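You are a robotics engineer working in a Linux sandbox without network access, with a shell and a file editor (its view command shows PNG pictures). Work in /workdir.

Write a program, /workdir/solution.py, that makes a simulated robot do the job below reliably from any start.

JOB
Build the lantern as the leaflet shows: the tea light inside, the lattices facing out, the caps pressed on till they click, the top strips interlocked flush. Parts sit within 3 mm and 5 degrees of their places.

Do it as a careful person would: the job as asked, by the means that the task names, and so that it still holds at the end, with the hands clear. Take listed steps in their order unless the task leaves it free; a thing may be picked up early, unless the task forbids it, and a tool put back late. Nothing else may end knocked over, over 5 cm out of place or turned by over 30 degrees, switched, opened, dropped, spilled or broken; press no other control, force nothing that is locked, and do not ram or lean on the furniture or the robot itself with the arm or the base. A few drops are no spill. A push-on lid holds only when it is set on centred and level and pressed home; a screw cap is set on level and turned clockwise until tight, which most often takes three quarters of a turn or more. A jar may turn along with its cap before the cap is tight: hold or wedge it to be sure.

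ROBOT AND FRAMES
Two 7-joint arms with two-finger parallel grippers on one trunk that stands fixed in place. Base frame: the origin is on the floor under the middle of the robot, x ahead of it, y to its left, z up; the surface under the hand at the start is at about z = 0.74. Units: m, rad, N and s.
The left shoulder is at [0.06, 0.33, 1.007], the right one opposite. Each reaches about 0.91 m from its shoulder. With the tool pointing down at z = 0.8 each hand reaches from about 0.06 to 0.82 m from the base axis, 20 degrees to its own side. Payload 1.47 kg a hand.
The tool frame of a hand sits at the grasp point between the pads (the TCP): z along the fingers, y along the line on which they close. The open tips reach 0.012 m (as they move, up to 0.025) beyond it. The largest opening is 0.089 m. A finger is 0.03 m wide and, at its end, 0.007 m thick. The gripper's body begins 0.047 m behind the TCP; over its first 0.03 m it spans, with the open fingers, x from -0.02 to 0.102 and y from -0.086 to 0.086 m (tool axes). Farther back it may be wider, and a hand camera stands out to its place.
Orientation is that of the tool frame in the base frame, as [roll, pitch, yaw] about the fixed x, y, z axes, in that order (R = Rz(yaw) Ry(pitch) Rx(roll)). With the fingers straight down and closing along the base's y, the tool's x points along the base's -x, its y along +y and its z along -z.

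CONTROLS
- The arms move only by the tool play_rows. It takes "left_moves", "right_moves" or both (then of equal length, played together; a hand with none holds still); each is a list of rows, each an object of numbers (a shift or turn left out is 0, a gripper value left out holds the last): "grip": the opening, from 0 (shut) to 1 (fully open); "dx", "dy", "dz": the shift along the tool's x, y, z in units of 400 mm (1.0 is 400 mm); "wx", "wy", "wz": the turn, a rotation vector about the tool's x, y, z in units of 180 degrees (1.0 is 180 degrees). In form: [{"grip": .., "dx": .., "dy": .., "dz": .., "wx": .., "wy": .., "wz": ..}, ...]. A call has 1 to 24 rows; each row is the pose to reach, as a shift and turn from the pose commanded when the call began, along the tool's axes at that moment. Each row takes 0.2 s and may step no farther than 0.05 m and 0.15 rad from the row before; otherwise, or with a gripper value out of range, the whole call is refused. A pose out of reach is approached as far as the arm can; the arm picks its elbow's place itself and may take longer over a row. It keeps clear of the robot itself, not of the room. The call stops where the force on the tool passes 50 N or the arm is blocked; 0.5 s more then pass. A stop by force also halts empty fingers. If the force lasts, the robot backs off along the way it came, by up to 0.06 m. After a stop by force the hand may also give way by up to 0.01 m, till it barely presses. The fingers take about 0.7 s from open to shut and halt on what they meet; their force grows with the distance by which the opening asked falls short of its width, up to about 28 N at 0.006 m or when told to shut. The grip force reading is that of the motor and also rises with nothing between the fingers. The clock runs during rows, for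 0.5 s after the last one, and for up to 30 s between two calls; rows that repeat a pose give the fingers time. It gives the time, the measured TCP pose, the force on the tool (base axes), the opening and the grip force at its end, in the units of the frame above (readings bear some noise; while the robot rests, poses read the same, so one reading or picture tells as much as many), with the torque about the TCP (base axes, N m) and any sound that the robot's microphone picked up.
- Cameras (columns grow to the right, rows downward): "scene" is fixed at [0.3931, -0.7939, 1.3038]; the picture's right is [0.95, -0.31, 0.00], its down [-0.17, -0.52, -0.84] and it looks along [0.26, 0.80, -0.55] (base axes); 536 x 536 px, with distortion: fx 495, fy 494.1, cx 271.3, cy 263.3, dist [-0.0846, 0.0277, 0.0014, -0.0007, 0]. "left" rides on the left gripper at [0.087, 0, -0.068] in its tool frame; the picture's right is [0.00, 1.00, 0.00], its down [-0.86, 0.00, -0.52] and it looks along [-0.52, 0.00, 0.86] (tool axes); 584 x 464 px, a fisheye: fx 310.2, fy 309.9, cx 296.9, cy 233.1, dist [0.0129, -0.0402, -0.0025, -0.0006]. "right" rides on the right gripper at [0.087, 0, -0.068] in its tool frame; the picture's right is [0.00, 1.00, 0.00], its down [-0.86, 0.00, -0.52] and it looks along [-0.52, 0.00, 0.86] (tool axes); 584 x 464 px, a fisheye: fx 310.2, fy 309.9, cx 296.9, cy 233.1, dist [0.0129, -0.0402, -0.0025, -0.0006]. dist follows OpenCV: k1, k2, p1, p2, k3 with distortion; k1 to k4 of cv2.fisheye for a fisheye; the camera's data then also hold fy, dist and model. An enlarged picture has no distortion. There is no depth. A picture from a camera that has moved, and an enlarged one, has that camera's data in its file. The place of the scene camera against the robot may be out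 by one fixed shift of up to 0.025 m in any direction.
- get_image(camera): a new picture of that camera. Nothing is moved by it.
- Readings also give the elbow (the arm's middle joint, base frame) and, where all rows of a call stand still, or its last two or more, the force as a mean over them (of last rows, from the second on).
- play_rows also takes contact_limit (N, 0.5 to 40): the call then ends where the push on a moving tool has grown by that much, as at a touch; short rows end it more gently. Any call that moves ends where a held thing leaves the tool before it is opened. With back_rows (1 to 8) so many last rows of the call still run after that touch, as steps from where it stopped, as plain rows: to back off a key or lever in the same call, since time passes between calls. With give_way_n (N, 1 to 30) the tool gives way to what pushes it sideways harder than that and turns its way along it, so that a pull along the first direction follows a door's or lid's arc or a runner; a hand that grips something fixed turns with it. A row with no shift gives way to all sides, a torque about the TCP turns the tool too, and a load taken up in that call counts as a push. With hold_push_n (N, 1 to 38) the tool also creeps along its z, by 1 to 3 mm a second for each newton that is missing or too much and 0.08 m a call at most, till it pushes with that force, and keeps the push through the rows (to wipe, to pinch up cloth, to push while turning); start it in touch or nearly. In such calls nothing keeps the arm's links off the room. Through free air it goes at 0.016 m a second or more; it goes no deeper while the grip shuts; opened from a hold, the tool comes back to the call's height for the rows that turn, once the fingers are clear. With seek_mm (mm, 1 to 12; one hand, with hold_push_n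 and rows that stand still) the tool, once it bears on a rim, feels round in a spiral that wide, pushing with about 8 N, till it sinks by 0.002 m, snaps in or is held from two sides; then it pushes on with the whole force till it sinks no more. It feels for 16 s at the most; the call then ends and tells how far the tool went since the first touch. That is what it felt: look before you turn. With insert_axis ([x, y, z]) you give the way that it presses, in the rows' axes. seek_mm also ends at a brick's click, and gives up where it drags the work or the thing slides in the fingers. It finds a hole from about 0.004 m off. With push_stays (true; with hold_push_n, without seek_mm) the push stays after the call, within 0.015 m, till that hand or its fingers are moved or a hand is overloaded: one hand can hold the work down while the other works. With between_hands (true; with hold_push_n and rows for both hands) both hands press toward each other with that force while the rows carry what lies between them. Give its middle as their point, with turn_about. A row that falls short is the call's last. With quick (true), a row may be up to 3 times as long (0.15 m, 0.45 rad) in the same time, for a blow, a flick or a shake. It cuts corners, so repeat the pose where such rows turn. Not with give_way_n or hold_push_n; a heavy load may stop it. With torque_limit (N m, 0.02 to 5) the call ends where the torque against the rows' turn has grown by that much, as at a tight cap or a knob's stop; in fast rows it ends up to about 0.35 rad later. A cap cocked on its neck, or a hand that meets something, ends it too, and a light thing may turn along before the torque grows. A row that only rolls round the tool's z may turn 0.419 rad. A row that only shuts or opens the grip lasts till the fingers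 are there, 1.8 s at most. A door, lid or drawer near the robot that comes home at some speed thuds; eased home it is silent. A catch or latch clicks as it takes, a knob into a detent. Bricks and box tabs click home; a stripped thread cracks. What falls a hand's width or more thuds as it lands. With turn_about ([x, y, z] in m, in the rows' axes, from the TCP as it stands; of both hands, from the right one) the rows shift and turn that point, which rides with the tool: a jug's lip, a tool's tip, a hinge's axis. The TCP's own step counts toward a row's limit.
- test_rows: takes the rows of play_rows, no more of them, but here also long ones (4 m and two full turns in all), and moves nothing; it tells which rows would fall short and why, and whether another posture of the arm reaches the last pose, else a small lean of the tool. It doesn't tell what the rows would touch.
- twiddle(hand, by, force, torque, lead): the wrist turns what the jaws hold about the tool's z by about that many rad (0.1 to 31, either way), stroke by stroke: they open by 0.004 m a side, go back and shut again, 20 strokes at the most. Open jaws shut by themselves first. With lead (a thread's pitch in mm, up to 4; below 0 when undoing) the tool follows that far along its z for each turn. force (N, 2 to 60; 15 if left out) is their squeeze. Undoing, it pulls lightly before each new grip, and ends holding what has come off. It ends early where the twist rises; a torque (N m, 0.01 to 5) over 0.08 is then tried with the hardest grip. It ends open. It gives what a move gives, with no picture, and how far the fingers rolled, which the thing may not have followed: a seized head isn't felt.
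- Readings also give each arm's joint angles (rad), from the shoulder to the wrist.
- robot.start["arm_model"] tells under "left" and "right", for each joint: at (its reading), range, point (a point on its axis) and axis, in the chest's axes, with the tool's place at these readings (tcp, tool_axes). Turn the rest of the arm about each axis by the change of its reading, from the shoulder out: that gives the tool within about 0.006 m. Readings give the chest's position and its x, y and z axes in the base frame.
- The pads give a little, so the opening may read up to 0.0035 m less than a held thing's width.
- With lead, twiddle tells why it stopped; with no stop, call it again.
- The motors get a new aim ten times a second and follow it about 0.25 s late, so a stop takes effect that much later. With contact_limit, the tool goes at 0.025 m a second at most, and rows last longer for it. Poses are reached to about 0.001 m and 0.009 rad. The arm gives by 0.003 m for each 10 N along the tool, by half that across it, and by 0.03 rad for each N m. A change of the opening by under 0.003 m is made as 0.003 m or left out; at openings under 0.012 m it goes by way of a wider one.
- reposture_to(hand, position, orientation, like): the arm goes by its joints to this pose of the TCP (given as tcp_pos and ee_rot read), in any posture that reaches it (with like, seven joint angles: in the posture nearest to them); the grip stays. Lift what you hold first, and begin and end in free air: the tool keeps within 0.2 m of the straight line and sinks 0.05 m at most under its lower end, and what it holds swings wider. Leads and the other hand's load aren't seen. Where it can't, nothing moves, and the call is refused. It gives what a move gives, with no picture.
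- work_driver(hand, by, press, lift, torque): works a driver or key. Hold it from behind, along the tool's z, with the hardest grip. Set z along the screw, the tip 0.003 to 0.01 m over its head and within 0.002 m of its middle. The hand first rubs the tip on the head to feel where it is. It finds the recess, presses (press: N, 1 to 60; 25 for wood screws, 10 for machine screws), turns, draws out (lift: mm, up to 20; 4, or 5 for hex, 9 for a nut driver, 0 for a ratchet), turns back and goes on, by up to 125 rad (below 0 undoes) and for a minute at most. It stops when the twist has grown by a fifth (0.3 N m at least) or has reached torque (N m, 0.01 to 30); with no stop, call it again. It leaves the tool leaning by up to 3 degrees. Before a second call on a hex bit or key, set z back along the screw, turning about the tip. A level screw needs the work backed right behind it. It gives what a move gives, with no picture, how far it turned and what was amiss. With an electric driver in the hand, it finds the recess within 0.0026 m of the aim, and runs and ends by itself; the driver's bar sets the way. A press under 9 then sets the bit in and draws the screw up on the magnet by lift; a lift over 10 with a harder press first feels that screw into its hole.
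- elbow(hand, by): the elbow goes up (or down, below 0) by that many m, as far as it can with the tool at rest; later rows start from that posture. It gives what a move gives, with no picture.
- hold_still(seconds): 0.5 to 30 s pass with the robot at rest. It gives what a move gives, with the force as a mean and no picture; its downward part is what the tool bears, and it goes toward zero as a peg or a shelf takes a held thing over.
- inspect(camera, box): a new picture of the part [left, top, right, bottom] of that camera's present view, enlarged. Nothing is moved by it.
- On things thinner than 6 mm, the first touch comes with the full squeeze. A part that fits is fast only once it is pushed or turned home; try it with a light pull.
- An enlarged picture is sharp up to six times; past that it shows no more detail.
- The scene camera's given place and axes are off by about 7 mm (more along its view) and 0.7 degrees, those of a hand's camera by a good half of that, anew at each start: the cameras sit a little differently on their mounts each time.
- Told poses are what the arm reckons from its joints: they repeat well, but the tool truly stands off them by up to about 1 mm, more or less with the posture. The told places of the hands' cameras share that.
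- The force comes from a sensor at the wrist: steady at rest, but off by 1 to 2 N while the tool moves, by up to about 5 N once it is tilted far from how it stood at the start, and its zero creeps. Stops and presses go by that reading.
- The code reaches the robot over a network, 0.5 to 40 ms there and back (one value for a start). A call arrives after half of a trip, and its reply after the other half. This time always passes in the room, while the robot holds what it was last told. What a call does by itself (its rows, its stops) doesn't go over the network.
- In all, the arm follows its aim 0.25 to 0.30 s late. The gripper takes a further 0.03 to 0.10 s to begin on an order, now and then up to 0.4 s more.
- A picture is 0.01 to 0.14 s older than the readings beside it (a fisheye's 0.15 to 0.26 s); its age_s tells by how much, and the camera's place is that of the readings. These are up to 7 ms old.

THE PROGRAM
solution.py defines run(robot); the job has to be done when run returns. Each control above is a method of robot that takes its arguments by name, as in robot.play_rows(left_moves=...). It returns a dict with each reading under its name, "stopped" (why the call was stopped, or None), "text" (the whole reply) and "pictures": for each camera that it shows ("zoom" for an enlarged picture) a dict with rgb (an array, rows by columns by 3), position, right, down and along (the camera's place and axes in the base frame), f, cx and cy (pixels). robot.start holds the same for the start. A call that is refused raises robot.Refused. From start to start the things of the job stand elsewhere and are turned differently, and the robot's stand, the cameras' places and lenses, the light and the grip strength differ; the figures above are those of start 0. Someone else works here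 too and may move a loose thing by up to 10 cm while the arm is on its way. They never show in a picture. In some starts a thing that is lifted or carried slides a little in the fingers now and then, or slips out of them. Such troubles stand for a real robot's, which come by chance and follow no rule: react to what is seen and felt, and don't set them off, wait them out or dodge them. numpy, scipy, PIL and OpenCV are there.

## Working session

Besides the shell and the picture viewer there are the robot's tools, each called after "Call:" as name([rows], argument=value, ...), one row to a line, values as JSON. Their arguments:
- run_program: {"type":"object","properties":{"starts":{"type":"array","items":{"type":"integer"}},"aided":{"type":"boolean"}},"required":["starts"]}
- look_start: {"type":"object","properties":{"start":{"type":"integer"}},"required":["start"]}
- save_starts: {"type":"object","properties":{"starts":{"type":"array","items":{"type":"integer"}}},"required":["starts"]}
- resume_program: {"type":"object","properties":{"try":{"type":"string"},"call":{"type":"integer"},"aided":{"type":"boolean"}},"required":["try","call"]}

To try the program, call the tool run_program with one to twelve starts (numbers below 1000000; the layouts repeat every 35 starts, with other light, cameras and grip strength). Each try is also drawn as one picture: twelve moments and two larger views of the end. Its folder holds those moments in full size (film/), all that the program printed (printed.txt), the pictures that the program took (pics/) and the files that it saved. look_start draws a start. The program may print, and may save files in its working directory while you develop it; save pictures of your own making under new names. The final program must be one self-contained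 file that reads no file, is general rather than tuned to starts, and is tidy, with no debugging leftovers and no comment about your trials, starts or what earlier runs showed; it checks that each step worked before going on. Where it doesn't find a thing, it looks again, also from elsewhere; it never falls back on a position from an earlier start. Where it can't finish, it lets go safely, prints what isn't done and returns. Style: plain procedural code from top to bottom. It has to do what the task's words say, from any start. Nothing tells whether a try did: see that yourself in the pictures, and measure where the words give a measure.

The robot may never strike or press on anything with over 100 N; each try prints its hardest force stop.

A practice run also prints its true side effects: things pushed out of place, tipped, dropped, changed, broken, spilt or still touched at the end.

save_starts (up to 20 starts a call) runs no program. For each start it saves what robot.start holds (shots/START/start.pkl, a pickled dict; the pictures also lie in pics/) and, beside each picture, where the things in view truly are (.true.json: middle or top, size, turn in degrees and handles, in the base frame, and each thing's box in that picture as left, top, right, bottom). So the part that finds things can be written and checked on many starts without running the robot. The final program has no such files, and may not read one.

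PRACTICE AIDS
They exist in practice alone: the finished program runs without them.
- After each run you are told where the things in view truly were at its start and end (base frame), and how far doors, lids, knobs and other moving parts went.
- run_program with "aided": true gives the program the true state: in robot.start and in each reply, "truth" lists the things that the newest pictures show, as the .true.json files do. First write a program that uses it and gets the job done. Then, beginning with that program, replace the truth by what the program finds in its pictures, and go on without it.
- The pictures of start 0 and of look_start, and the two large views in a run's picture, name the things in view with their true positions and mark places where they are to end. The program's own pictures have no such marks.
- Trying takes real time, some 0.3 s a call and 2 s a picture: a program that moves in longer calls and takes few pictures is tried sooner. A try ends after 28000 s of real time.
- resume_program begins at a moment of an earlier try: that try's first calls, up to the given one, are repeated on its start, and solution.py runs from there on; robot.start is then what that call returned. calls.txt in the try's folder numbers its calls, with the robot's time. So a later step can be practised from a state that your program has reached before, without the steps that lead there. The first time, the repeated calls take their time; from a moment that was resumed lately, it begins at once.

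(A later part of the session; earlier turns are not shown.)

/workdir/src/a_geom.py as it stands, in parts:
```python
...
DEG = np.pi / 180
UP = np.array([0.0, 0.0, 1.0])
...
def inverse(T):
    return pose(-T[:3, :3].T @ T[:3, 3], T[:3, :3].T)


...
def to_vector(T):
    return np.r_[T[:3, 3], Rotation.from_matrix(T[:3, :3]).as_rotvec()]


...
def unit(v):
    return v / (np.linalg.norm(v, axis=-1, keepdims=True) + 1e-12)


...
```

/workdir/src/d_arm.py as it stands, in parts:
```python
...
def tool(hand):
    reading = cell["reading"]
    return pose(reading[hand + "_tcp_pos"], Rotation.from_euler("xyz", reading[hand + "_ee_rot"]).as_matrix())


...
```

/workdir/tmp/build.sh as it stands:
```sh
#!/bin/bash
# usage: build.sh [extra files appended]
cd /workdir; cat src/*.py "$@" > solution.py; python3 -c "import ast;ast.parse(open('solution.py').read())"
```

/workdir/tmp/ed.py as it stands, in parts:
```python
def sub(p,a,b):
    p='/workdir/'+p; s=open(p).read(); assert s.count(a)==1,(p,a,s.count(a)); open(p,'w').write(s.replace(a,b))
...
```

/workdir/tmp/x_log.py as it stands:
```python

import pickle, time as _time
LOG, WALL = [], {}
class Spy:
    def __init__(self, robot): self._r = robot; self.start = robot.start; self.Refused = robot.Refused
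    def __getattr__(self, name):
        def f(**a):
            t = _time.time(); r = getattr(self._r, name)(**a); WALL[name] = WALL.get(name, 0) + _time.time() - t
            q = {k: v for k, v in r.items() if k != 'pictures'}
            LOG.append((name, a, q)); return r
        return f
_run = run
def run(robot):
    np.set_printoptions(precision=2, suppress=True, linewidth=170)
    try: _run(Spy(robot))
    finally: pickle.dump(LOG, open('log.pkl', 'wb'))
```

```bash
cd /workdir && cat src/h_look.py src/i_plan.py
```

```text
# ---------------------------------------------------------------- looking

# Where the left hand surveys the table from: x, y, z, yaw in degrees, lean along x and y. The right hand mirrors them.
SURVEY = [(0.38, 0.54, 1.10, 0, 0.55, 0), (0.58, 0.56, 1.06, 100, 0.1, 0), (0.68, 0.46, 1.10, 0, 0.55, 0),
          (0.60, 0.30, 1.08, 80, 0.3, 0.35), (0.66, 0.18, 1.10, 0, 0.55, 0), (0.52, 0.14, 1.06, -100, 0, 0),
          (0.42, 0.16, 1.10, -100, 0, -0.5), (0.45, 0.33, 1.06, 0, -0.1, 0)]


def begin(robot):
    start = robot.start
    cell.update(robot=robot, reading=start, table=0.74, parts=[], fixtures=[], held={}, snaps=0,
                shoulder={}, mount={}, camera_fix={}, command={}, lens=start["pictures"])
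    for hand in HANDS:
        cell["shoulder"][hand] = np.array(start["chest position"]) + start["arm_model"][hand]["point"][0]
        cell["command"][hand] = tool(hand)
    for hand in HANDS:
        centre_wrist(hand)
        play(hand, between(hand, cell["command"][hand], PARKED[hand]), FULL_OPENING)


def centre_wrist(hand):
    """Rise clear of the table and roll the tool to the middle of the last joint's range."""
    model = cell["robot"].start["arm_model"][hand]
    roll = -cell["reading"][hand + "_joint angles"][6] * np.sign(np.dot(model["axis"][6], model["tool_axes"][2]))
    start = cell["command"][hand]
    rise = max(0.0, 1.09 - start[2, 3])
    play(hand, [shifted(start, UP * rise * f) for f in np.linspace(0.2, 1, 5)]
         + [shifted(start, UP * rise) @ level(0, 0, 0, roll * f) for f in np.linspace(0, 1, 16)[1:]])


def survey():
    """Picture the whole table with both hands, and set their cameras right by these pictures."""
    pictures, tables = [], []
    for hand, side in (("right", -1), ("left", 1)):
        own, mounts = [], []
        for x, y, z, yaw, lean_x, lean_y in SURVEY:
            travel(hand, aim((x, 0.065 + side * (y - 0.065), z), np.pi + side * yaw * DEG, (lean_x, side * lean_y)), FULL_OPENING)
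            own.append(call("get_image", camera=hand)["pictures"][hand])
            own[-1]["screens"] = finger_screens(tool(hand), opening(hand))
            mounts.append(to_vector(inverse(tool(hand)) @ told_camera(own[-1])))
        cell["mount"][hand] = from_vector(np.mean(mounts, axis=0))
        cell["camera_fix"][hand], table = calibrate(own, cell["table"])
        pictures += own
        tables.append(table)
    if not cell["parts"]:
        cell["table"] = np.mean(tables)
    return pictures


def take_stock():
    """List what stands on the table."""
    pictures = survey()
    cell["parts"], cell["fixtures"] = find_things(pictures)
    for strip in of_kind("lower strip"):
        tell_notches(strip, pictures)
    for post in of_kind("post"):
        tell_grooves(post, pictures)
    tell_lattices(of_kind("panel"), pictures)


def ground_cells(boxes, margin):
    """The map's cells under the boxes."""
    cells = np.zeros(MAP_SIZE, np.uint8)
    for B in boxes:
        at = np.round((corners(placed(np.eye(4), [B], margin))[:, :2] - MAP_CORNER) / MAP_STEP).astype(np.int32)
        cv2.fillConvexPoly(cells, cv2.convexHull(at[:, ::-1].copy()), 1)
    return cells > 0


def find_again():
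    """Survey the table anew for the parts that are not where they were."""
    pictures = survey()
    occupied = occupancy(pictures, cell["table"] + 7 * MM) * cell["area"]
    for part in cell["parts"]:
        if "seat" not in part and occupied[ground_cells(solid(part), -1 * MM)].mean() < 0.3:
            part["lost"] = True
    lost = [part for part in cell["parts"] if part.get("lost")]
    known = [B for part in cell["parts"] if not part.get("lost") and not ("seat" in part and the_base().get("lost")) for B in solid(part)]
    occupied[ground_cells(cell["fixtures"] + known, 4 * MM) & (occupied > -0.5)] = 0
    for part in lost:
        name = part["kind"].replace("upper", "lower")
        T = take_footprint(occupied, name, 0.6) if name in FOOTPRINTS else None
        print("again", part["kind"], part["pose"][:3, 3], T is not None and T[:3, 3])
        if T is None:
            raise Trouble("the %s is not to be found" % part["kind"])
        del part["lost"]
        part.pop("votes", None)
        if name == "base":
            move_lantern(T @ level(0, 0, 0, yaw_of(inverse(T) @ part["pose"]) - wrap(yaw_of(inverse(T) @ part["pose"]), np.pi / 2)))
        else:
            part["pose"] = T
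            tell_notches(part, pictures)


def finger_screens(T, width):
    """The pieces of a hand that stand in its own camera's view."""
    boxes = gripper_boxes(width)
    return placed(T, boxes[:1] + boxes[6:], 0.8 * MM)


def corners(boxes):
    signs = np.array(list(itertools.product((-1, 1), repeat=3)))
    return np.concatenate([apply(T, signs * half) for T, half in boxes])


def look(hand, points):
    """A picture from the hand's camera as it stands, enlarged as far as these points allow."""
    lens = cell["lens"][hand]
    told, fix = tool(hand) @ cell["mount"][hand], cell["camera_fix"][hand]
    local = apply(inverse(told @ fix), points)
    uv, size = pixels(lens, local), np.array(lens["rgb"].shape[1::-1])
    spare = np.minimum(lens["f"] * 0.01 / np.linalg.norm(local, axis=1)[:, None], 30)
    low, high = np.maximum((uv - spare).min(axis=0), 0), np.minimum((uv + spare).max(axis=0), size)
    half = max((high - low).max() / 2, 70)
    if half > 200:
        picture = call("get_image", camera=hand)["pictures"][hand]
    else:
        middle = np.clip((low + high) / 2, half, size - half)
        picture = call("inspect", camera=hand, box=np.r_[middle - half, middle + half].astype(int).tolist())["pictures"]["zoom"]
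    told[:3, 3] = picture["position"]
    picture["camera"] = told @ fix @ inverse(told) @ told_camera(picture)
    picture["tool"] = told @ inverse(cell["mount"][hand])
    picture["screens"] = finger_screens(picture["tool"], opening(hand))
    return picture


def screens_for(picture, *parts):
    """All that may hide some of these parts."""
    near = [other for other in cell["parts"] if not other.get("lost") and not any(other is part for part in parts)
            and np.linalg.norm(other["pose"][:2, 3] - parts[0]["pose"][:2, 3]) < 0.25]
    return picture.get("screens", []) + [B for other in near for B in solid(other)] + cell["fixtures"]


def best_fit(picture, form, guess, spread, screens, pivot=None):
    """Fit a shape near the guess, and search ever more widely as long as it matches badly. Returns its pose and match."""
    T, match = fit_shape(picture, form, guess, spread, screens, pivot, search=False)
    for scale, good in ((1, 0.97), (2.5, 0.8)):
        if match < good:
            other, other_match = fit_shape(picture, form, guess, scale * np.array(spread), screens, pivot)
            if other_match > match + 0.02 * scale:
                T, match = other, other_match
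    trace(picture, form, screens, guess, T, match, pivot)
    return T, match


def trace(*a):
    pass


def showing(part, pictures):
    """The pictures that have the part in view, the nearest first."""
    middle = corners(solid(part)).mean(0)
    return sorted((picture for picture in pictures if inside(picture, project(picture, middle), 40)),
                  key=lambda picture: np.linalg.norm(picture["camera"][:3, 3] - middle))


def tell_notches(part, pictures):
    """Weigh up whether a strip's notches face up or down. Returns whether that changed the belief."""
    if not part["kind"].endswith("strip"):
        return False
    for picture in showing(part, pictures)[:6]:
        screens = screens_for(picture, part)
        T, _ = fit_shape(picture, SHAPES[part["kind"]], part["pose"], (1.5, 1.5, 0.5, 0.2, 0.2, 1), screens, search=False)
        for kind, sign in (("lower strip", 1), ("upper strip", -1)):
            tried, _ = fit_shape(picture, SHAPES[kind], T, (0.7, 0.7, 0.3, 0.1, 0.1, 0.3), screens, search=False)
            points, normals, weights = visible_edges(picture, SHAPES[kind], tried, screens)
            if len(points):
                part["notches"] = part.get("notches", 0) + sign * (edges_found(picture, apply(tried, points), normals) - 0.6) @ weights
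    before, part["kind"] = part["kind"], "lower strip" if part.get("notches", 0) >= 0 else "upper strip"
    print("  side", part["kind"], round(part.get("notches", 0)))
    return part["kind"] != before


def groove_votes(post, picture):
    """For each face of the post: above 0 if the picture shows a dark groove along it, below 0 if it shows none."""
    screens, eye, votes = screens_for(picture, post), picture["camera"][:3, 3], np.zeros(4)
    T, _ = fit_shape(picture, SHAPES["post"], post["pose"], (1.5, 1.5, 0.5, 0.2, 0.2, 1), screens, search=False)
    grey = np.log(picture["rgb"].astype(np.float32).mean(2) + 8)
    z, y = np.mgrid[120:18:-2.0, -8:8.1:0.5]
    for k in range(4):
        face = T @ level(0, 0, 0, k * np.pi / 2)
        points = apply(face, np.dstack([np.full_like(y, 11), y, z]) * MM)
        uv, sight = project(picture, points), unit(eye - points[25, 16]) @ face[:3, :3]
        rows = (inside(picture, uv) & ~hidden(eye, points.reshape(-1, 3), screens).reshape(y.shape)).all(axis=1)
        if sight[0] > max(0.1, 0.58 * abs(sight[1])) and rows.sum() >= 12:
            profile = np.median(from_above(picture, grey, points, 0)[rows], axis=0)
            darker = min(profile[:7].mean(), profile[-7:].mean()) - profile[9:-9].min()
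            width = abs(np.linalg.det([uv[25, -1] - uv[25, 0], unit(uv[30, 16] - uv[20, 16])]))
            votes[k] = np.clip((darker - 0.21) / 0.1, -1 if width > 9 else 0, 2)
    return votes


def tell_grooves(post, pictures):
    """Find which way a post's grooves face; where the pictures leave a doubt, look at the faces in question."""
    votes = sum((groove_votes(post, picture) for picture in showing(post, pictures)), np.zeros(4))
    for attempt in range(4):
        margins = votes[:2] - votes[2:]
        print("  grooves", votes)
        if abs(margins).min() >= 1.9:
            break
        face = np.argmin(abs(margins))
        outward = post["pose"][:3, :3] @ turn(UP * (face * np.pi / 2 + 0.5 * (-1) ** attempt))[:, 0]
        outward *= -np.sign(outward[0]) if attempt < 2 else np.sign(outward[0])
        hand = view_from(apply(post["pose"], UP * 0.08), 0.24, -outward - UP * 0.9)
        votes += 2 * groove_votes(post, look(hand, corners(solid(post))))
    post["pose"] = post["pose"] @ level(0, 0, 0, np.argmax(votes + np.roll(votes, -1)) * np.pi / 2)
    print("  post", np.argmax(votes + np.roll(votes, -1)))


def tell_lattices(panels, pictures):
    """Find which side of each panel has the lattice: it is full of edges, and the paper side is smooth."""
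    def roughness(picture, panel, side):
        points = apply(panel["pose"], np.array([(x, 3.2 * side, z) for x in range(-36, 37, 6) for z in range(24, 112, 6)]) * MM)
        eye, uv = picture["camera"][:3, 3], project(picture, points)
        shown = inside(picture, uv) & (unit(eye - points) @ panel["pose"][:3, 1] * side > 0.3)
        column, row = uv[shown & ~hidden(eye, points, screens_for(picture, panel))].astype(int).T
        return edge_maps(picture)[1][:, row, column].sum(0)

    fronts, backs = ([np.concatenate([roughness(picture, panel, side) for picture in pictures]) for panel in panels] for side in (-1, 1))
    middling = np.mean([np.concatenate(faces).mean() for faces in (fronts, backs) if sum(map(len, faces))] or [0])
    for panel, front, back in zip(panels, fronts, backs):
        print("  lattice", round((front - middling).sum() - (back - middling).sum()))
        if (front - middling).sum() < (back - middling).sum():
            panel["pose"] = panel["pose"] @ level(0, 0, 0, np.pi)


def view_from(point, distance, wanted, hands=HANDS):
    """Bring a camera to look at the point, as nearly along the wanted direction as the arms allow. Returns the hand."""
    options = []
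    for hand in hands:
        mount = cell["mount"][hand]
        poses = np.array([aim((0, 0, 0), yaw, lean * np.array([np.cos(way), np.sin(way)]))
                          for yaw in np.arange(24) * np.pi / 12 for lean in (0.0, 0.2, 0.4, 0.6) for way in np.arange(8) * np.pi / 4])
        cameras = poses @ mount
        poses = shifted(poses, point - distance * cameras[:, :3, 2] - cameras[:, :3, 3])
        moves = np.linalg.norm(poses[:, :3] - cell["command"][hand][:3], axis=(1, 2))
        eases = ease(hand, poses)
        scores = 0.1 * np.minimum(eases, 1) - np.linalg.norm(cameras[:, :3, 2] - unit(np.array(wanted)), axis=1) - 0.05 * moves
        options += [(score, hand, T) for score, T, e in zip(scores, poses, eases) if e > 0.1]
    others = obstacles()
    for _, hand, T in sorted(options, key=lambda option: -option[0]):
        if room(hand, [T], FULL_OPENING, others)[0] > 0.02:
            travel(hand, T, FULL_OPENING)
            return hand
    raise Trouble("no place to look from")


# ---------------------------------------------------------------- choosing a grasp

def places(kind):
    """Where a part of this kind belongs, in the base's axes: (name of the place, pose), with every turn that is as good."""
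    quarter = [level(0, 0, 0, k * np.pi / 2) for k in range(4)]
    any_turn = np.arange(12) * np.pi / 6
    if kind == "light":
        return [(0, level(0, 0, 16 * MM, yaw)) for yaw in any_turn]
    if kind == "post":
        return [(k, quarter[k] @ level(-55 * MM, -55 * MM, 22 * MM)) for k in range(4)]
    if kind == "panel":
        return [(k, quarter[k] @ level(0, -55 * MM, 22 * MM)) for k in range(4)]
    if kind == "frame":
        return [(0, quarter[k] @ level(0, 0, 147 * MM)) for k in range(4)]
    if kind == "cap":
        return [(k, quarter[k] @ level(-55 * MM, -55 * MM, 161 * MM, yaw)) for k in range(4) for yaw in any_turn]
    return [(k, quarter[k] @ level(0, -21 * MM, 153 * MM, yaw)) for k in range(4) for yaw in (0, np.pi)]


def free_places(kind):
    taken = [part["place"] for part in seated() if part["kind"] == kind]
    if kind.endswith("strip"):
        lower = [part["place"] for part in seated() if part["kind"] == "lower strip"]
        if lower:
            taken += [k for k in range(4) if (k % 2 == lower[0] % 2) == (kind == "upper strip")]
    return [(name, seat) for name, seat in places(kind) if name not in taken]


def seated():
    return [part for part in cell["parts"] if "seat" in part]


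def of_kind(kind):
    return [part for part in cell["parts"] if part["kind"] == kind]


def pinch(point, yaw, tilt, thickness, across=0.0, depth=0.0):
    """A grasp in the part's axes, with the pads' spot (across, depth behind their tips) at the point. Lengths in mm."""
    T = aim((0, 0, 0), yaw, -tilt * np.array([np.cos(yaw), np.sin(yaw)]))
    spot = np.array([across * MM, 0, tip_reach(thickness * MM) - depth * MM])
    T = shifted(T, np.array(point) * MM - T[:3, :3] @ spot)
    return dict(pose=T, closing=T, thickness=thickness * MM, cost=tilt if tilt > 0 else -1.5 * tilt)


def askew(grasp, height, angle):
    """The grasp begun with the hand rolled about the part's x axis, for more reach; the part tips to match as the fingers shut."""
    closing = pose(UP * height * MM, turn((angle, 0, 0))) @ pose(-UP * height * MM) @ grasp["pose"]
    return dict(grasp, closing=closing, cost=grasp["cost"] + 0.4 + abs(angle))


def low_pinch(x, y, lowest, yaw, tilt, thickness, aside=0.0):
    """A grasp whose lowest finger corner is at that height; when tilted, the pads take the part nearer to that corner."""
    across = -aside * np.clip(tilt / (25 * DEG), -1, 1)
    return pinch((x, y, lowest + 15 * abs(np.sin(tilt)) + across * np.sin(tilt)), yaw, tilt, thickness, across)


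def grasps(kind):
    tilts = np.array([0, 10, 20, 30, 40, 50, -10, -20, -30]) * DEG
    half_turns, quarter_turns, any_turn = (np.arange(n) * 2 * np.pi / n for n in (2, 4, 12))
    if kind == "light":
        return [low_pinch(0, 0, 9, yaw, tilt, 38, 8) for yaw in any_turn for tilt in tilts]
    if kind == "cap":
        return [low_pinch(0, 0, 3, yaw, tilt, 20, 9) for yaw in any_turn for tilt in tilts]
    if kind == "post":
        return [pinch((0, 0, 103), yaw, tilt, 22, depth=19) for yaw in quarter_turns for tilt in tilts]
    if kind == "panel":
        square = [pinch((0, 0, 103), yaw, tilt, 6, depth=19) for yaw in half_turns for tilt in tilts]
        return square + [askew(grasp, 103, angle * DEG) for grasp in square for angle in (-3, 3)]
    if kind == "frame":
        return [low_pinch(56 * np.cos(side), 56 * np.sin(side), 2.5, side + np.pi / 2 + yaw, tilt, 28)
                for side in quarter_turns for yaw in half_turns for tilt in tilts[abs(tilts) < 25 * DEG]]
    return ([low_pinch(0, 0, 3, yaw, tilt, 8, 3) for yaw in half_turns for tilt in tilts]
            + [askew(low_pinch(0, 0, 3 + abs(angle) / 4, yaw, tilt, 8, 3), 9, angle * DEG)
               for yaw in half_turns for tilt in tilts for angle in (-25, -12, 12, 25)])


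# For each kind, in m: how far it rises to come free where it stood, and how far it sinks into its place.
LIFT = {"post": 0.022, "panel": 0.022}
SINK = {"light": 0.006, "post": 0.013, "panel": 0.125, "frame": 0.025, "cap": 0.011, "lower strip": 0.008, "upper strip": 0.016}
HOVER, BACK_OFF, SPARE = 0.012, 0.04, 0.007


def approach_height(kind):
    """How high over its place a part arrives; a panel has to clear the posts' pins as well."""
    return SINK[kind] + HOVER + (0.023 if kind == "panel" else 0)


def backed_off(T, by=BACK_OFF):
    return shifted(T, -by * T[..., :3, 2])


def clear_to_grip(hand, T, grasp, others, rise):
    """Whether the open fingers get to the pose and away, and the shut ones get that far up from it."""
    width = grasp["thickness"] + 2 * SPARE
    return (room(hand, [backed_off(T, BACK_OFF * f) for f in (0, 0.25, 0.5, 0.75, 1)], width, others).min() > 1.5 * MM
            and room(hand, [shifted(T, UP * rise * f) for f in (0.3, 0.6, 1)], grasp["thickness"], others).min() > 1.5 * MM)


def plan(part, targets, rise, others=None):
    """The best hand, grasp and target (its number) for taking the part to one of the target poses, or None."""
    choices, lift = grasps(part["kind"]), LIFT.get(part["kind"], 0.01)
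    picks = part["pose"] @ np.array([grasp["closing"] for grasp in choices])
    puts = np.array(targets)[:, None] @ np.array([grasp["pose"] for grasp in choices])
    costs = np.array([grasp["cost"] for grasp in choices])
    options = []
    for hand in HANDS:
        at_pick = np.min([ease(hand, T) for T in (picks, backed_off(picks), shifted(picks, UP * lift))], axis=0)
        at_put = np.min([ease(hand, T) for T in (puts, backed_off(puts), shifted(puts, UP * rise))], axis=0)
        scores = 0.6 * np.minimum(at_pick, 0.4) + 0.6 * np.minimum(at_put, 0.6) + 0.02 * np.minimum(at_put + at_pick, 3) - costs
        options += [(scores[t, g], hand, g, t) for t, g in zip(*np.nonzero(np.minimum(at_pick, at_put) > 0))]
    others, can_pick = others or obstacles(part), {}
    for score, hand, g, t in sorted(options, reverse=True):
        if (hand, g) not in can_pick:
            can_pick[hand, g] = clear_to_grip(hand, picks[g], choices[g], others, lift)
        if can_pick[hand, g] and clear_to_grip(hand, puts[t, g], choices[g], others, rise):
            return dict(hand=hand, grasp=choices[g], target=t, score=score)
    return None
```

```bash
cd /workdir && cat src/j_work.py
```

```text
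# ---------------------------------------------------------------- picking and placing

ROUND = ("light", "cap")
SMALL = ("light", "cap", "lower strip", "upper strip")


def the_base():
    return of_kind("base")[0]


def levelled(T, like):
    """T with the height and slope of the pose like: only its shift and turn on the table are kept."""
    return pose(np.r_[T[:2, 3], like[2, 3]], turn(UP * yaw_of(T @ inverse(like))) @ like[:3, :3])


def lantern_shape(members):
    """The parts as one shape, in the base's axes."""
    forms, seats = [SHAPES[part["kind"]] for part in members], [part.get("seat", np.eye(4)) for part in members]
    whole = {"boxes": [B for form, seat in zip(forms, seats) for B in placed(seat, form["boxes"])],
             "points": np.concatenate([apply(seat, form["points"]) for form, seat in zip(forms, seats)])}
    for name in ("tangents", "normals_a", "normals_b"):
        whole[name] = np.concatenate([form[name] @ seat[:3, :3].T for form, seat in zip(forms, seats)])
    for name in ("rounding", "weights"):
        whole[name] = np.concatenate([form[name] for form in forms])
    return whole


def move_lantern(T):
    the_base()["pose"] = T
    for part in seated():
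        part["pose"] = T @ part["seat"]


def locate_lantern(picture):
    """Fit the base with all that is seated on it. Returns its pose as this picture shows it."""
    members = [the_base()] + seated()
    T, match = best_fit(picture, lantern_shape(members), the_base()["pose"], (2.5, 2.5, 1.2, 0.15, 0.15, 1),
                        screens_for(picture, *members))
    if match < 0.6:
        the_base()["lost"] = True
        raise Trouble("the lantern is not where it was")
    move_lantern(levelled(T, pose(UP * cell["table"])))
    return T


def locate_place(picture, kind, seat):
    """Where a place in the lantern is in this picture: by the whole lantern first, then by the parts that form it."""
    T = locate_lantern(picture)
    if kind == "panel":
        members = [post for post in of_kind("post") if np.linalg.norm(post["seat"][:2, 3] - seat[:2, 3]) < 0.06]
    elif kind == "cap" or kind.endswith("strip"):
        members = [part for part in seated() if part["kind"] in ("frame", "lower strip")]
    else:
        return T @ seat
    mouth = T @ shifted(seat, UP * SINK[kind])
    finer, match = fit_shape(picture, lantern_shape(members), T, (0.8, 0.8, 0.6, 0.15, 0.15, 0.4),
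                             screens_for(picture, *members), mouth, search=False)
    trace(picture, lantern_shape(members), screens_for(picture, *members), T, finer, match, mouth)
    return (finer if match > 0.6 else T) @ seat


def locate_held(picture, hand):
    """Find how the part really sits between the fingers; if it has slid or swung there, try all along the pads."""
    part = cell["held"][hand]
    form, screens, spread = SHAPES[part["kind"]], screens_for(picture, part), (1.8, 0.8, 1.8, 0.4, 1.0, 0.4)
    pads = picture["tool"] @ pose((0, 0, tip_reach(part["thickness"]) - 0.012))
    guess = picture["tool"] @ part["grip"]
    T, match = best_fit(picture, form, guess, spread, screens, pads)
    if match < 0.86:
        for slide in np.arange(0, min(0.036, 0.8 * corners(form["boxes"])[:, 2].max()), 0.005):
            other, other_match = fit_shape(picture, form, shifted(guess, -UP * slide), (2.5, 0.8, 2.5, 0.6, 4, 0.5), screens, pads)
            if other_match > match + 0.04:
                T, match = other, other_match
        trace(picture, form, screens, guess, T, match, pads)
    if match > 0.5:
        part["grip"] = inverse(picture["tool"]) @ T
    part["pose"] = picture["tool"] @ part["grip"]


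def pick(hand, part, grasp):
    """Look at the part from just above it, grip it and lift it free. Returns False if it has to be planned anew."""
    travel(hand, backed_off(part["pose"] @ grasp["closing"]), grasp["thickness"] + 2 * SPARE)
    picture = look(hand, corners(solid(part)))
    T, match = best_fit(picture, SHAPES[part["kind"]], part["pose"], (2.5, 2.5, 0.7, 0.2, 0.2, 0.01 if part["kind"] in ROUND else 1.5),
                        screens_for(picture, part))
    if match < 0.6:
        part["lost"] = True
        raise Trouble("the %s is not where it was" % part["kind"])
    part["pose"] = levelled(T, part["pose"])
    if tell_notches(part, [picture]):
        return False
    goal = pose(T[:3, 3], part["pose"][:3, :3]) @ grasp["closing"]
    nudge(hand, backed_off(goal, 0.03) @ inverse(picture["tool"]))
    if feel(hand, 0.03 * goal[:3, 2], 5):
        short = dot(goal[:3, 3] - tool(hand)[:3, 3], goal[:3, 2])
        print("  touched", short * 1000)
        nudge(hand, pose(-goal[:3, 2] * (0.002 if short < 0.004 else BACK_OFF)))
        if short >= 0.004:
            raise Trouble("the fingers met something over the %s" % part["kind"])
    set_opening(hand, 0)
    print("  width", opening(hand), cell["reading"][hand + "_contact_force"], cell["reading"][hand + "_finger_force"],
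          to_vector(inverse(goal) @ tool(hand)) * 1000)
    part.update(grip=inverse(grasp["pose"]), thickness=grasp["thickness"], origin=part["pose"])
    cell["held"][hand] = part
    check_hold(hand)
    if opening(hand) > grasp["thickness"] + 3 * MM or feel(hand, UP * LIFT.get(part["kind"], 0.01), 10):
        let_go(hand)
        part["lost"] = True
        raise Trouble("the %s did not come up as it should" % part["kind"])
    return True


def let_go(hand):
    """Open the fingers and draw them back."""
    cell["held"].pop(hand, None)
    set_opening(hand, opening(hand) + 2 * SPARE)
    nudge(hand, pose(-BACK_OFF * tool(hand)[:3, 2]))


# What has to be in the picture round a place, beside the part that is held over it.
VIEW = {"light": box(-60, 60, -60, 60, 0, 6), "post": box(-35, 35, -35, 35, -10, 0), "panel": box(-68, 68, -30, 30, 100, 150),
        "frame": box(-70, 70, -70, 70, 0, 25), "cap": box(-30, 30, -30, 30, 0, 11),
        "lower strip": box(-72, 72, -30, 30, 0, 8), "upper strip": box(-72, 72, -30, 30, 0, 8)}


def align(hand, seat, rise, tolerance, aside=(0, 0, 0)):
    """Bring the held part over its place by pictures that show both. Returns the height at which the tool seats it."""
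    part = cell["held"][hand]
    for _ in range(4):
        picture = look(hand, corners(solid(part) + placed(the_base()["pose"] @ seat, [VIEW[part["kind"]]])))
        target = shifted(locate_place(picture, part["kind"], seat), UP * rise + aside)
        locate_held(picture, hand)
        if part["kind"] in ROUND:
            target = target @ level(0, 0, 0, yaw_of(inverse(target) @ part["pose"]))
        shift = target[:3, 3] - part["pose"][:3, 3]
        crooked = np.linalg.norm(to_vector(inverse(part["pose"]) @ target)[3:]) > (1.5 if part["kind"] in ROUND else 0.6) * DEG
        print("  align", to_vector(inverse(part["pose"]) @ target) * 1000)
        floor = tool(hand)[2, 3] + shift[2] - rise
        if np.linalg.norm(shift[:2]) < tolerance and not crooked:
            nudge(hand, pose(shift * (0.7, 0.7, 1)))
            break
        nudge(hand, target @ inverse(part["pose"]) if crooked else pose(shift))
    return floor


def lower(hand, floor, force):
    """Lower the held part to the height floor, gently at the mouth and at the bottom. Returns how far above it it stops."""
    sink = SINK[cell["held"][hand]["kind"]]
    for end, step in [(sink - 0.008, 0.002), (0.006, 0.005)] * (sink > 0.05) + [(-0.004, 0.002)]:
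        way = floor + end - tool(hand)[2, 3]
        if way < 0 and feel(hand, UP * way, force, step):
            break
    return tool(hand)[2, 3] - floor


def insert(hand, seat):
    """Lower the held part into its place; where it lands on a rim, lift it, look again and try a little to one side."""
    part = cell["held"][hand]
    kind = part["kind"]
    travel(hand, shifted(the_base()["pose"] @ seat, UP * approach_height(kind)) @ inverse(part["grip"]))
    if kind == "panel":
        align(hand, seat, approach_height(kind), 0.003)
        feel(hand, UP * (SINK[kind] + HOVER / 2 - approach_height(kind)), 3, 0.003)
    ahead = unit(np.cross(tool(hand)[:3, 1], UP))
    for x, y in ((0, 0), (0, 0), (1.3, 0), (-1.3, 0), (0, 1.2), (0, -1.2), (2.3, 0), (-2.3, 0)):
        floor = align(hand, seat, SINK[kind] + HOVER * (0.5 if kind == "panel" else 0.7), 0.001, (x * ahead + y * tool(hand)[:3, 1]) * MM)
        top = tool(hand)[2, 3]
        for force in (3, 6):
            short = lower(hand, floor, force)
            print("  down", force, round(short * 1000, 1), cell["reading"][hand + "_contact_force"])
            if short < (0.0045 if kind == "cap" else 0.0025):
                return
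            if short > SINK[kind] - 0.003:
                break
        feel(hand, UP * (top - tool(hand)[2, 3]), 8)
    raise Trouble("the %s does not go into its place" % kind)


def check_seat(hand, part, seat):
    """See, with the hand drawn back, whether the part that was let go sits in its place."""
    part["pose"] = the_base()["pose"] @ seat
    picture = look(hand, corners(solid(part) + placed(part["pose"], [VIEW[part["kind"]]])))
    target = locate_place(picture, part["kind"], seat)
    T, match = best_fit(picture, SHAPES[part["kind"]], target, (0.8, 0.8, 2, 0.6, 0.6, 0.01 if part["kind"] in ROUND else 0.6),
                        screens_for(picture, part))
    error = to_vector(inverse(target) @ T)
    print("  seat", round(match, 2), error / ([MM] * 3 + [DEG] * 3))
    part["pose"] = T
    if match < 0.55:
        part["lost"] = True
    if match < 0.55 or np.linalg.norm(error[:3]) > (0.006 if part["kind"] == "cap" else 0.0035) or np.linalg.norm(error[3:]) > 4 * DEG:
        raise Trouble("the %s does not sit in its place" % part["kind"])


def on_table(points, margin):
    """Which points lie over the table top, at least that far from its edge."""
    depth = ndimage.distance_transform_edt(np.pad(cell["area"], 1))[1:-1, 1:-1] * MAP_STEP
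    cells = np.clip(np.round((points[..., :2] - MAP_CORNER) / MAP_STEP).astype(int), 0, np.array(MAP_SIZE) - 1)
    return depth[cells[..., 0], cells[..., 1]] > margin


def lantern_room(T):
    """The room that the finished lantern takes up."""
    return placed(T, [box(-74, 74, -74, 74, 0, 182)])


def free_spots(part, keep_clear):
    """Poses on the open table for a small part, the ones that suit both hands first."""
    yaws = [0.0] if part["kind"] in ROUND else np.arange(4) * np.pi / 4
    spots = np.array([level(x, y, cell["table"], yaw) for x in np.arange(0.3, 0.72, 0.02) for y in np.arange(-0.35, 0.5, 0.02) for yaw in yaws])
    reach = np.max([np.linalg.norm(spots[:, :2, 3] - cell["shoulder"][hand][:2], axis=1) for hand in HANDS], axis=0)
    outline_points = corners(SHAPES[part["kind"]]["boxes"])
    fine = on_table(outline_points @ spots[:, :3, :3].transpose(0, 2, 1) + spots[:, None, :3, 3], 0.012).all(axis=1)
    fine &= gaps(spots, placed(np.eye(4), SHAPES[part["kind"]]["boxes"]), obstacles(part)[1:]) > 0.026
    fine &= gaps(spots, placed(np.eye(4), SHAPES[part["kind"]]["boxes"], 0.025), keep_clear) > 0.025
    return spots[fine][np.argsort(reach[fine])]


def set_down(hand, spot):
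    part = cell["held"][hand]
    travel(hand, shifted(spot, UP * HOVER) @ inverse(part["grip"]))
    feel(hand, -UP * (HOVER + 0.006), 3)
    landed = levelled(part["pose"], spot)
    let_go(hand)
    part["pose"] = landed


def put_back(hand):
    """Put the held part down where it came from."""
    part = cell["held"][hand]
    rise = LIFT.get(part["kind"], 0.01)
    travel(hand, shifted(part["origin"], UP * rise) @ inverse(part["grip"]))
    feel(hand, -UP * (rise + 0.004), 4)
    let_go(hand)
    part["pose"] = part["origin"]


def set_aside(part, keep_clear=(), onward=None):
    """Put a small part down in the open: out of the way, or where onward(part) says that it can be taken on from."""
    turns = np.arange(12) * np.pi / 6 if part["kind"] in ROUND else (0, np.pi)
    options = []
    for spot in free_spots(part, list(keep_clear) + lantern_room(the_base()["pose"]))[:150]:
        targets = [spot @ level(0, 0, 0, yaw) for yaw in turns]
        first = plan(part, targets, HOVER)
        then = first and (onward(dict(part, pose=spot), obstacles(part)) if onward else dict(score=0))
        if then:
            options.append((first["score"] + then["score"], len(options), first, targets[first["target"]]))
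        if len(options) == 8:
            break
    if not options:
        raise Trouble("no way to move the %s" % part["kind"])
    _, _, chosen, spot = max(options)
    print("aside", part["kind"], chosen["hand"], round(chosen["grasp"]["cost"], 2), part["pose"][:2, 3], spot[:2, 3])
    if pick(chosen["hand"], part, chosen["grasp"]):
        set_down(chosen["hand"], spot)


def fit_next(kind):
    """Take one part of this kind, the farthest first, and put it into a free place."""
    part = max((part for part in of_kind(kind) if "seat" not in part), key=lambda part: part["pose"][0, 3], default=None)
    if part is None:
        raise Trouble("no %s was found" % kind)
    free = free_places(kind)

    def onward(part, others=None):
        return plan(part, [the_base()["pose"] @ seat for _, seat in free], approach_height(kind), others)

    chosen = onward(part)
    if chosen is None:
        if kind not in SMALL:
            raise Trouble("the %s is out of reach" % kind)
        return set_aside(part, onward=onward)
    hand, (name, seat) = chosen["hand"], free[chosen["target"]]
    print(kind, hand, round(chosen["grasp"]["cost"], 2), name)
    if pick(hand, part, chosen["grasp"]):
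        snaps = cell["snaps"]
        insert(hand, seat)
        let_go(hand)
        check_seat(hand, part, seat)
        part.update(place=name, seat=seat, pose=the_base()["pose"] @ seat, clicked=cell["snaps"] > snaps)


# ---------------------------------------------------------------- work with the shut fingers

def poke_pose(points, leans, spared=()):
    """A hand and its pose for bringing the shut finger tips down to the first point and along the others; least lean first."""
    options = []
    for hand, lean, yaw in itertools.product(HANDS, leans, np.arange(24) * np.pi / 12):
        T = pinch((0, 0, 15 * np.sin(lean)), yaw, lean, 0)["pose"]
        poses = np.array([shifted(T, point + UP * up) for point in points for up in (0, BACK_OFF)])
        comfort = ease(hand, poses).min()
        if comfort > 0.05:
            options.append((lean - 0.3 * min(comfort, 0.5) + 0.03 * np.linalg.norm(poses[0] - tool(hand)), hand, poses))
    for _, hand, poses in sorted(options, key=lambda option: option[0]):
        if room(hand, poses, 0.01, obstacles(*spared)).min() > 0.004:
            return hand, poses[0]
    raise Trouble("no hand gets there")


def press_cap(cap):
    """Press a cap down on its pin with the finger tips until it clicks."""
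    crown = cap["seat"] @ pose(UP * 0.019)
    hand, T = poke_pose([(the_base()["pose"] @ crown)[:3, 3]], [0.0, 0.1, 0.2], [cap])
    travel(hand, shifted(T, UP * 0.025), 0)
    expected = the_base()["pose"] @ crown
    picture = look(hand, corners(placed(cap["pose"], [box(-40, 40, -40, 40, 0, 20)])))
    seen = locate_place(picture, "cap", crown)
    nudge(hand, pose(T[:3, 3] + seen[:3, 3] - expected[:3, 3] + UP * 0.012 - picture["tool"][:3, 3]))
    floor, snaps = tool(hand)[2, 3] - 0.012, cell["snaps"]
    for push in [0.017] + [0.0035] * 12:
        feel(hand, -UP * push, 18)
        force = cell["reading"][hand + "_contact_force"][2]
        print("  press", round((tool(hand)[2, 3] - floor) * 1000, 1), force, cell["reading"].get("heard"))
        cap["clicked"] |= cell["snaps"] > snaps
        if force > (15 if cap["clicked"] else 41):
            break
    nudge(hand, pose(UP * (floor + 0.025 - cell["command"][hand][2, 3])))
    if not cap["clicked"]:
        raise Trouble("a cap did not click")


def in_the_way(start, site):
    """The small parts that lie in the base's path or too near its new site."""
    path = [shifted(start, f * (site - start)[:3, 3]) for f in np.linspace(0, 1, 9)]
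    return [part for part in cell["parts"] if part["kind"] in SMALL and "seat" not in part and (
        gaps(path, SHAPES["base"]["boxes"], solid(part)).min() < (0.012 if np.any(site != start) else 0)
        or part["kind"] != "light" and gaps([site], placed(np.eye(4), SHAPES["base"]["boxes"], 0.02), solid(part))[0] < 0.02)]


def choose_site():
    """Where the base is best put so that the hands reach all round it; it stays if that is good enough."""
    start = the_base()["pose"]
    firm = cell["fixtures"] + [B for part in cell["parts"] if part["kind"] not in SMALL + ("base",) for B in solid(part)]
    needed = min(0.012, gaps([start], SHAPES["base"]["boxes"], firm)[0] - 0.001)
    shifts = np.array([(x, y, 0) for x in range(-32, 11) for y in range(-10, 11)]) * 0.01
    sites = shifted(np.broadcast_to(start, (len(shifts), 4, 4)), shifts)
    left, right = (np.linalg.norm(sites[:, :2, 3] - cell["shoulder"][hand][:2], axis=1) for hand in HANDS)
    length = np.linalg.norm(shifts, axis=1)
    costs = 40 * np.maximum(left - 0.565, 0) + np.clip((right - 0.64) / 0.08, 0, 1) + length + 0.25 * (length > 0)
    costs += 10 * ~on_table(corners(solid(the_base())) + shifts[:, None], 0.015).all(axis=1) * (length > 0)
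    best, best_cost = start, np.inf
    for k in np.argsort(costs):
        if costs[k] >= best_cost:
            break
        clear = gaps([shifted(start, f * shifts[k]) for f in np.linspace(0, 1, 9)], SHAPES["base"]["boxes"], firm)
        if clear.min() > needed and (clear[-1] > 0.018 or length[k] == 0):
            cost = costs[k] + 0.25 * len(in_the_way(start, sites[k]))
            if cost < best_cost:
                best, best_cost = sites[k], cost
    return best


def set_base():
    """Clear the ground round the base and slide it within easy reach, by the finger tips in its recess."""
    base, site = the_base(), choose_site()
    shift = (site - base["pose"])[:3, 3]
    print("site", base["pose"][:2, 3], site[:2, 3])
    hemmed_in = [part for part in cell["parts"] if part["kind"] in SMALL
                 and not plan(part, [part["pose"]], HOVER, obstacles(part, base) + lantern_room(site))]
    for part in {id(part): part for part in in_the_way(base["pose"], site) + hemmed_in}.values():
        set_aside(part, [B for f in np.linspace(0, 1, 5) for B in lantern_room(shifted(base["pose"], f * shift))])
    if not shift.any():
        return
    recess = base["pose"][:3, 3] + UP * 0.016
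    hand, T = poke_pose([recess + f * shift for f in np.linspace(0, 1, 5)], [0.0, 0.15, 0.3, 0.45], [base])
    travel(hand, shifted(T, UP * BACK_OFF), 0)
    picture = look(hand, corners(solid(base)))
    seen = locate_lantern(picture)[:3, 3] + UP * 0.016
    nudge(hand, pose(T[:3, 3] + seen - recess + UP * 0.015 - picture["tool"][:3, 3]))
    floor = tool(hand)[2, 3] - 0.015
    feel(hand, -UP * 0.02, 3)
    print("  recess", hand, round((tool(hand)[2, 3] - floor) * 1000, 1), T[:3, 2])
    if tool(hand)[2, 3] - floor < 0.0035:
        nudge(hand, pose(UP * 0.001))
        start = tool(hand)[:3, 3]
        shift = (site - base["pose"])[:3, 3]
        blocked = feel(hand, shift + 0.004 * unit(shift), 12)
        print("  dragged", blocked, cell["reading"][hand + "_contact_force"])
        feel(hand, -0.003 * unit(shift), 5)
        move_lantern(shifted(base["pose"], (tool(hand)[:3, 3] - start) * (1, 1, 0)))
    nudge(hand, pose(UP * BACK_OFF))
    locate_lantern(look(hand, corners(solid(base))))
    if np.linalg.norm(base["pose"][:2, 3] - site[:2, 3]) > 0.02:
        raise Trouble("the base did not come along")
```

```bash
cd /workdir && cat tmp/ed.py && python3 - <<'E'
exec(open('tmp/ed.py').read())
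sub(h,'part.pop("votes", None)','part.pop("notches", None)')
sub(j,'''    ahead = unit(np.cross(tool(hand)[:3, 1], UP))
    for x, y in''','''    ahead = unit(np.cross(tool(hand)[:3, 1], UP))
    first_grip = part["grip"]
    for x, y in''')
sub(j,'''        top = tool(hand)[2, 3]
        for force''','''        if np.linalg.norm(to_vector(inverse(first_grip) @ part["grip"])[3:]) > 8 * DEG and kind == "panel":
            break
        top = tool(hand)[2, 3]
        for force''')
E
bash tmp/build.sh tmp/x_main.py tmp/x_trace.py tmp/x_log.py; ls runs | tail -5
```

```text
def sub(p,a,b):
    p='/workdir/'+p; s=open(p).read(); assert s.count(a)==1,(p,a,s.count(a)); open(p,'w').write(s.replace(a,b))
def cut(p,a,b,new):
    p='/workdir/'+p; s=open(p).read(); i=s.index(a); j=s.index(b,i) if b else len(s); open(p,'w').write(s[:i]+new+s[j:])
d,f,g,h,i,j='src/d_arm.py','src/f_find.py','src/g_move.py','src/h_look.py','src/i_plan.py','src/j_work.py'
015_start66
015_start67
016_start52
017_start52
018_start52
```

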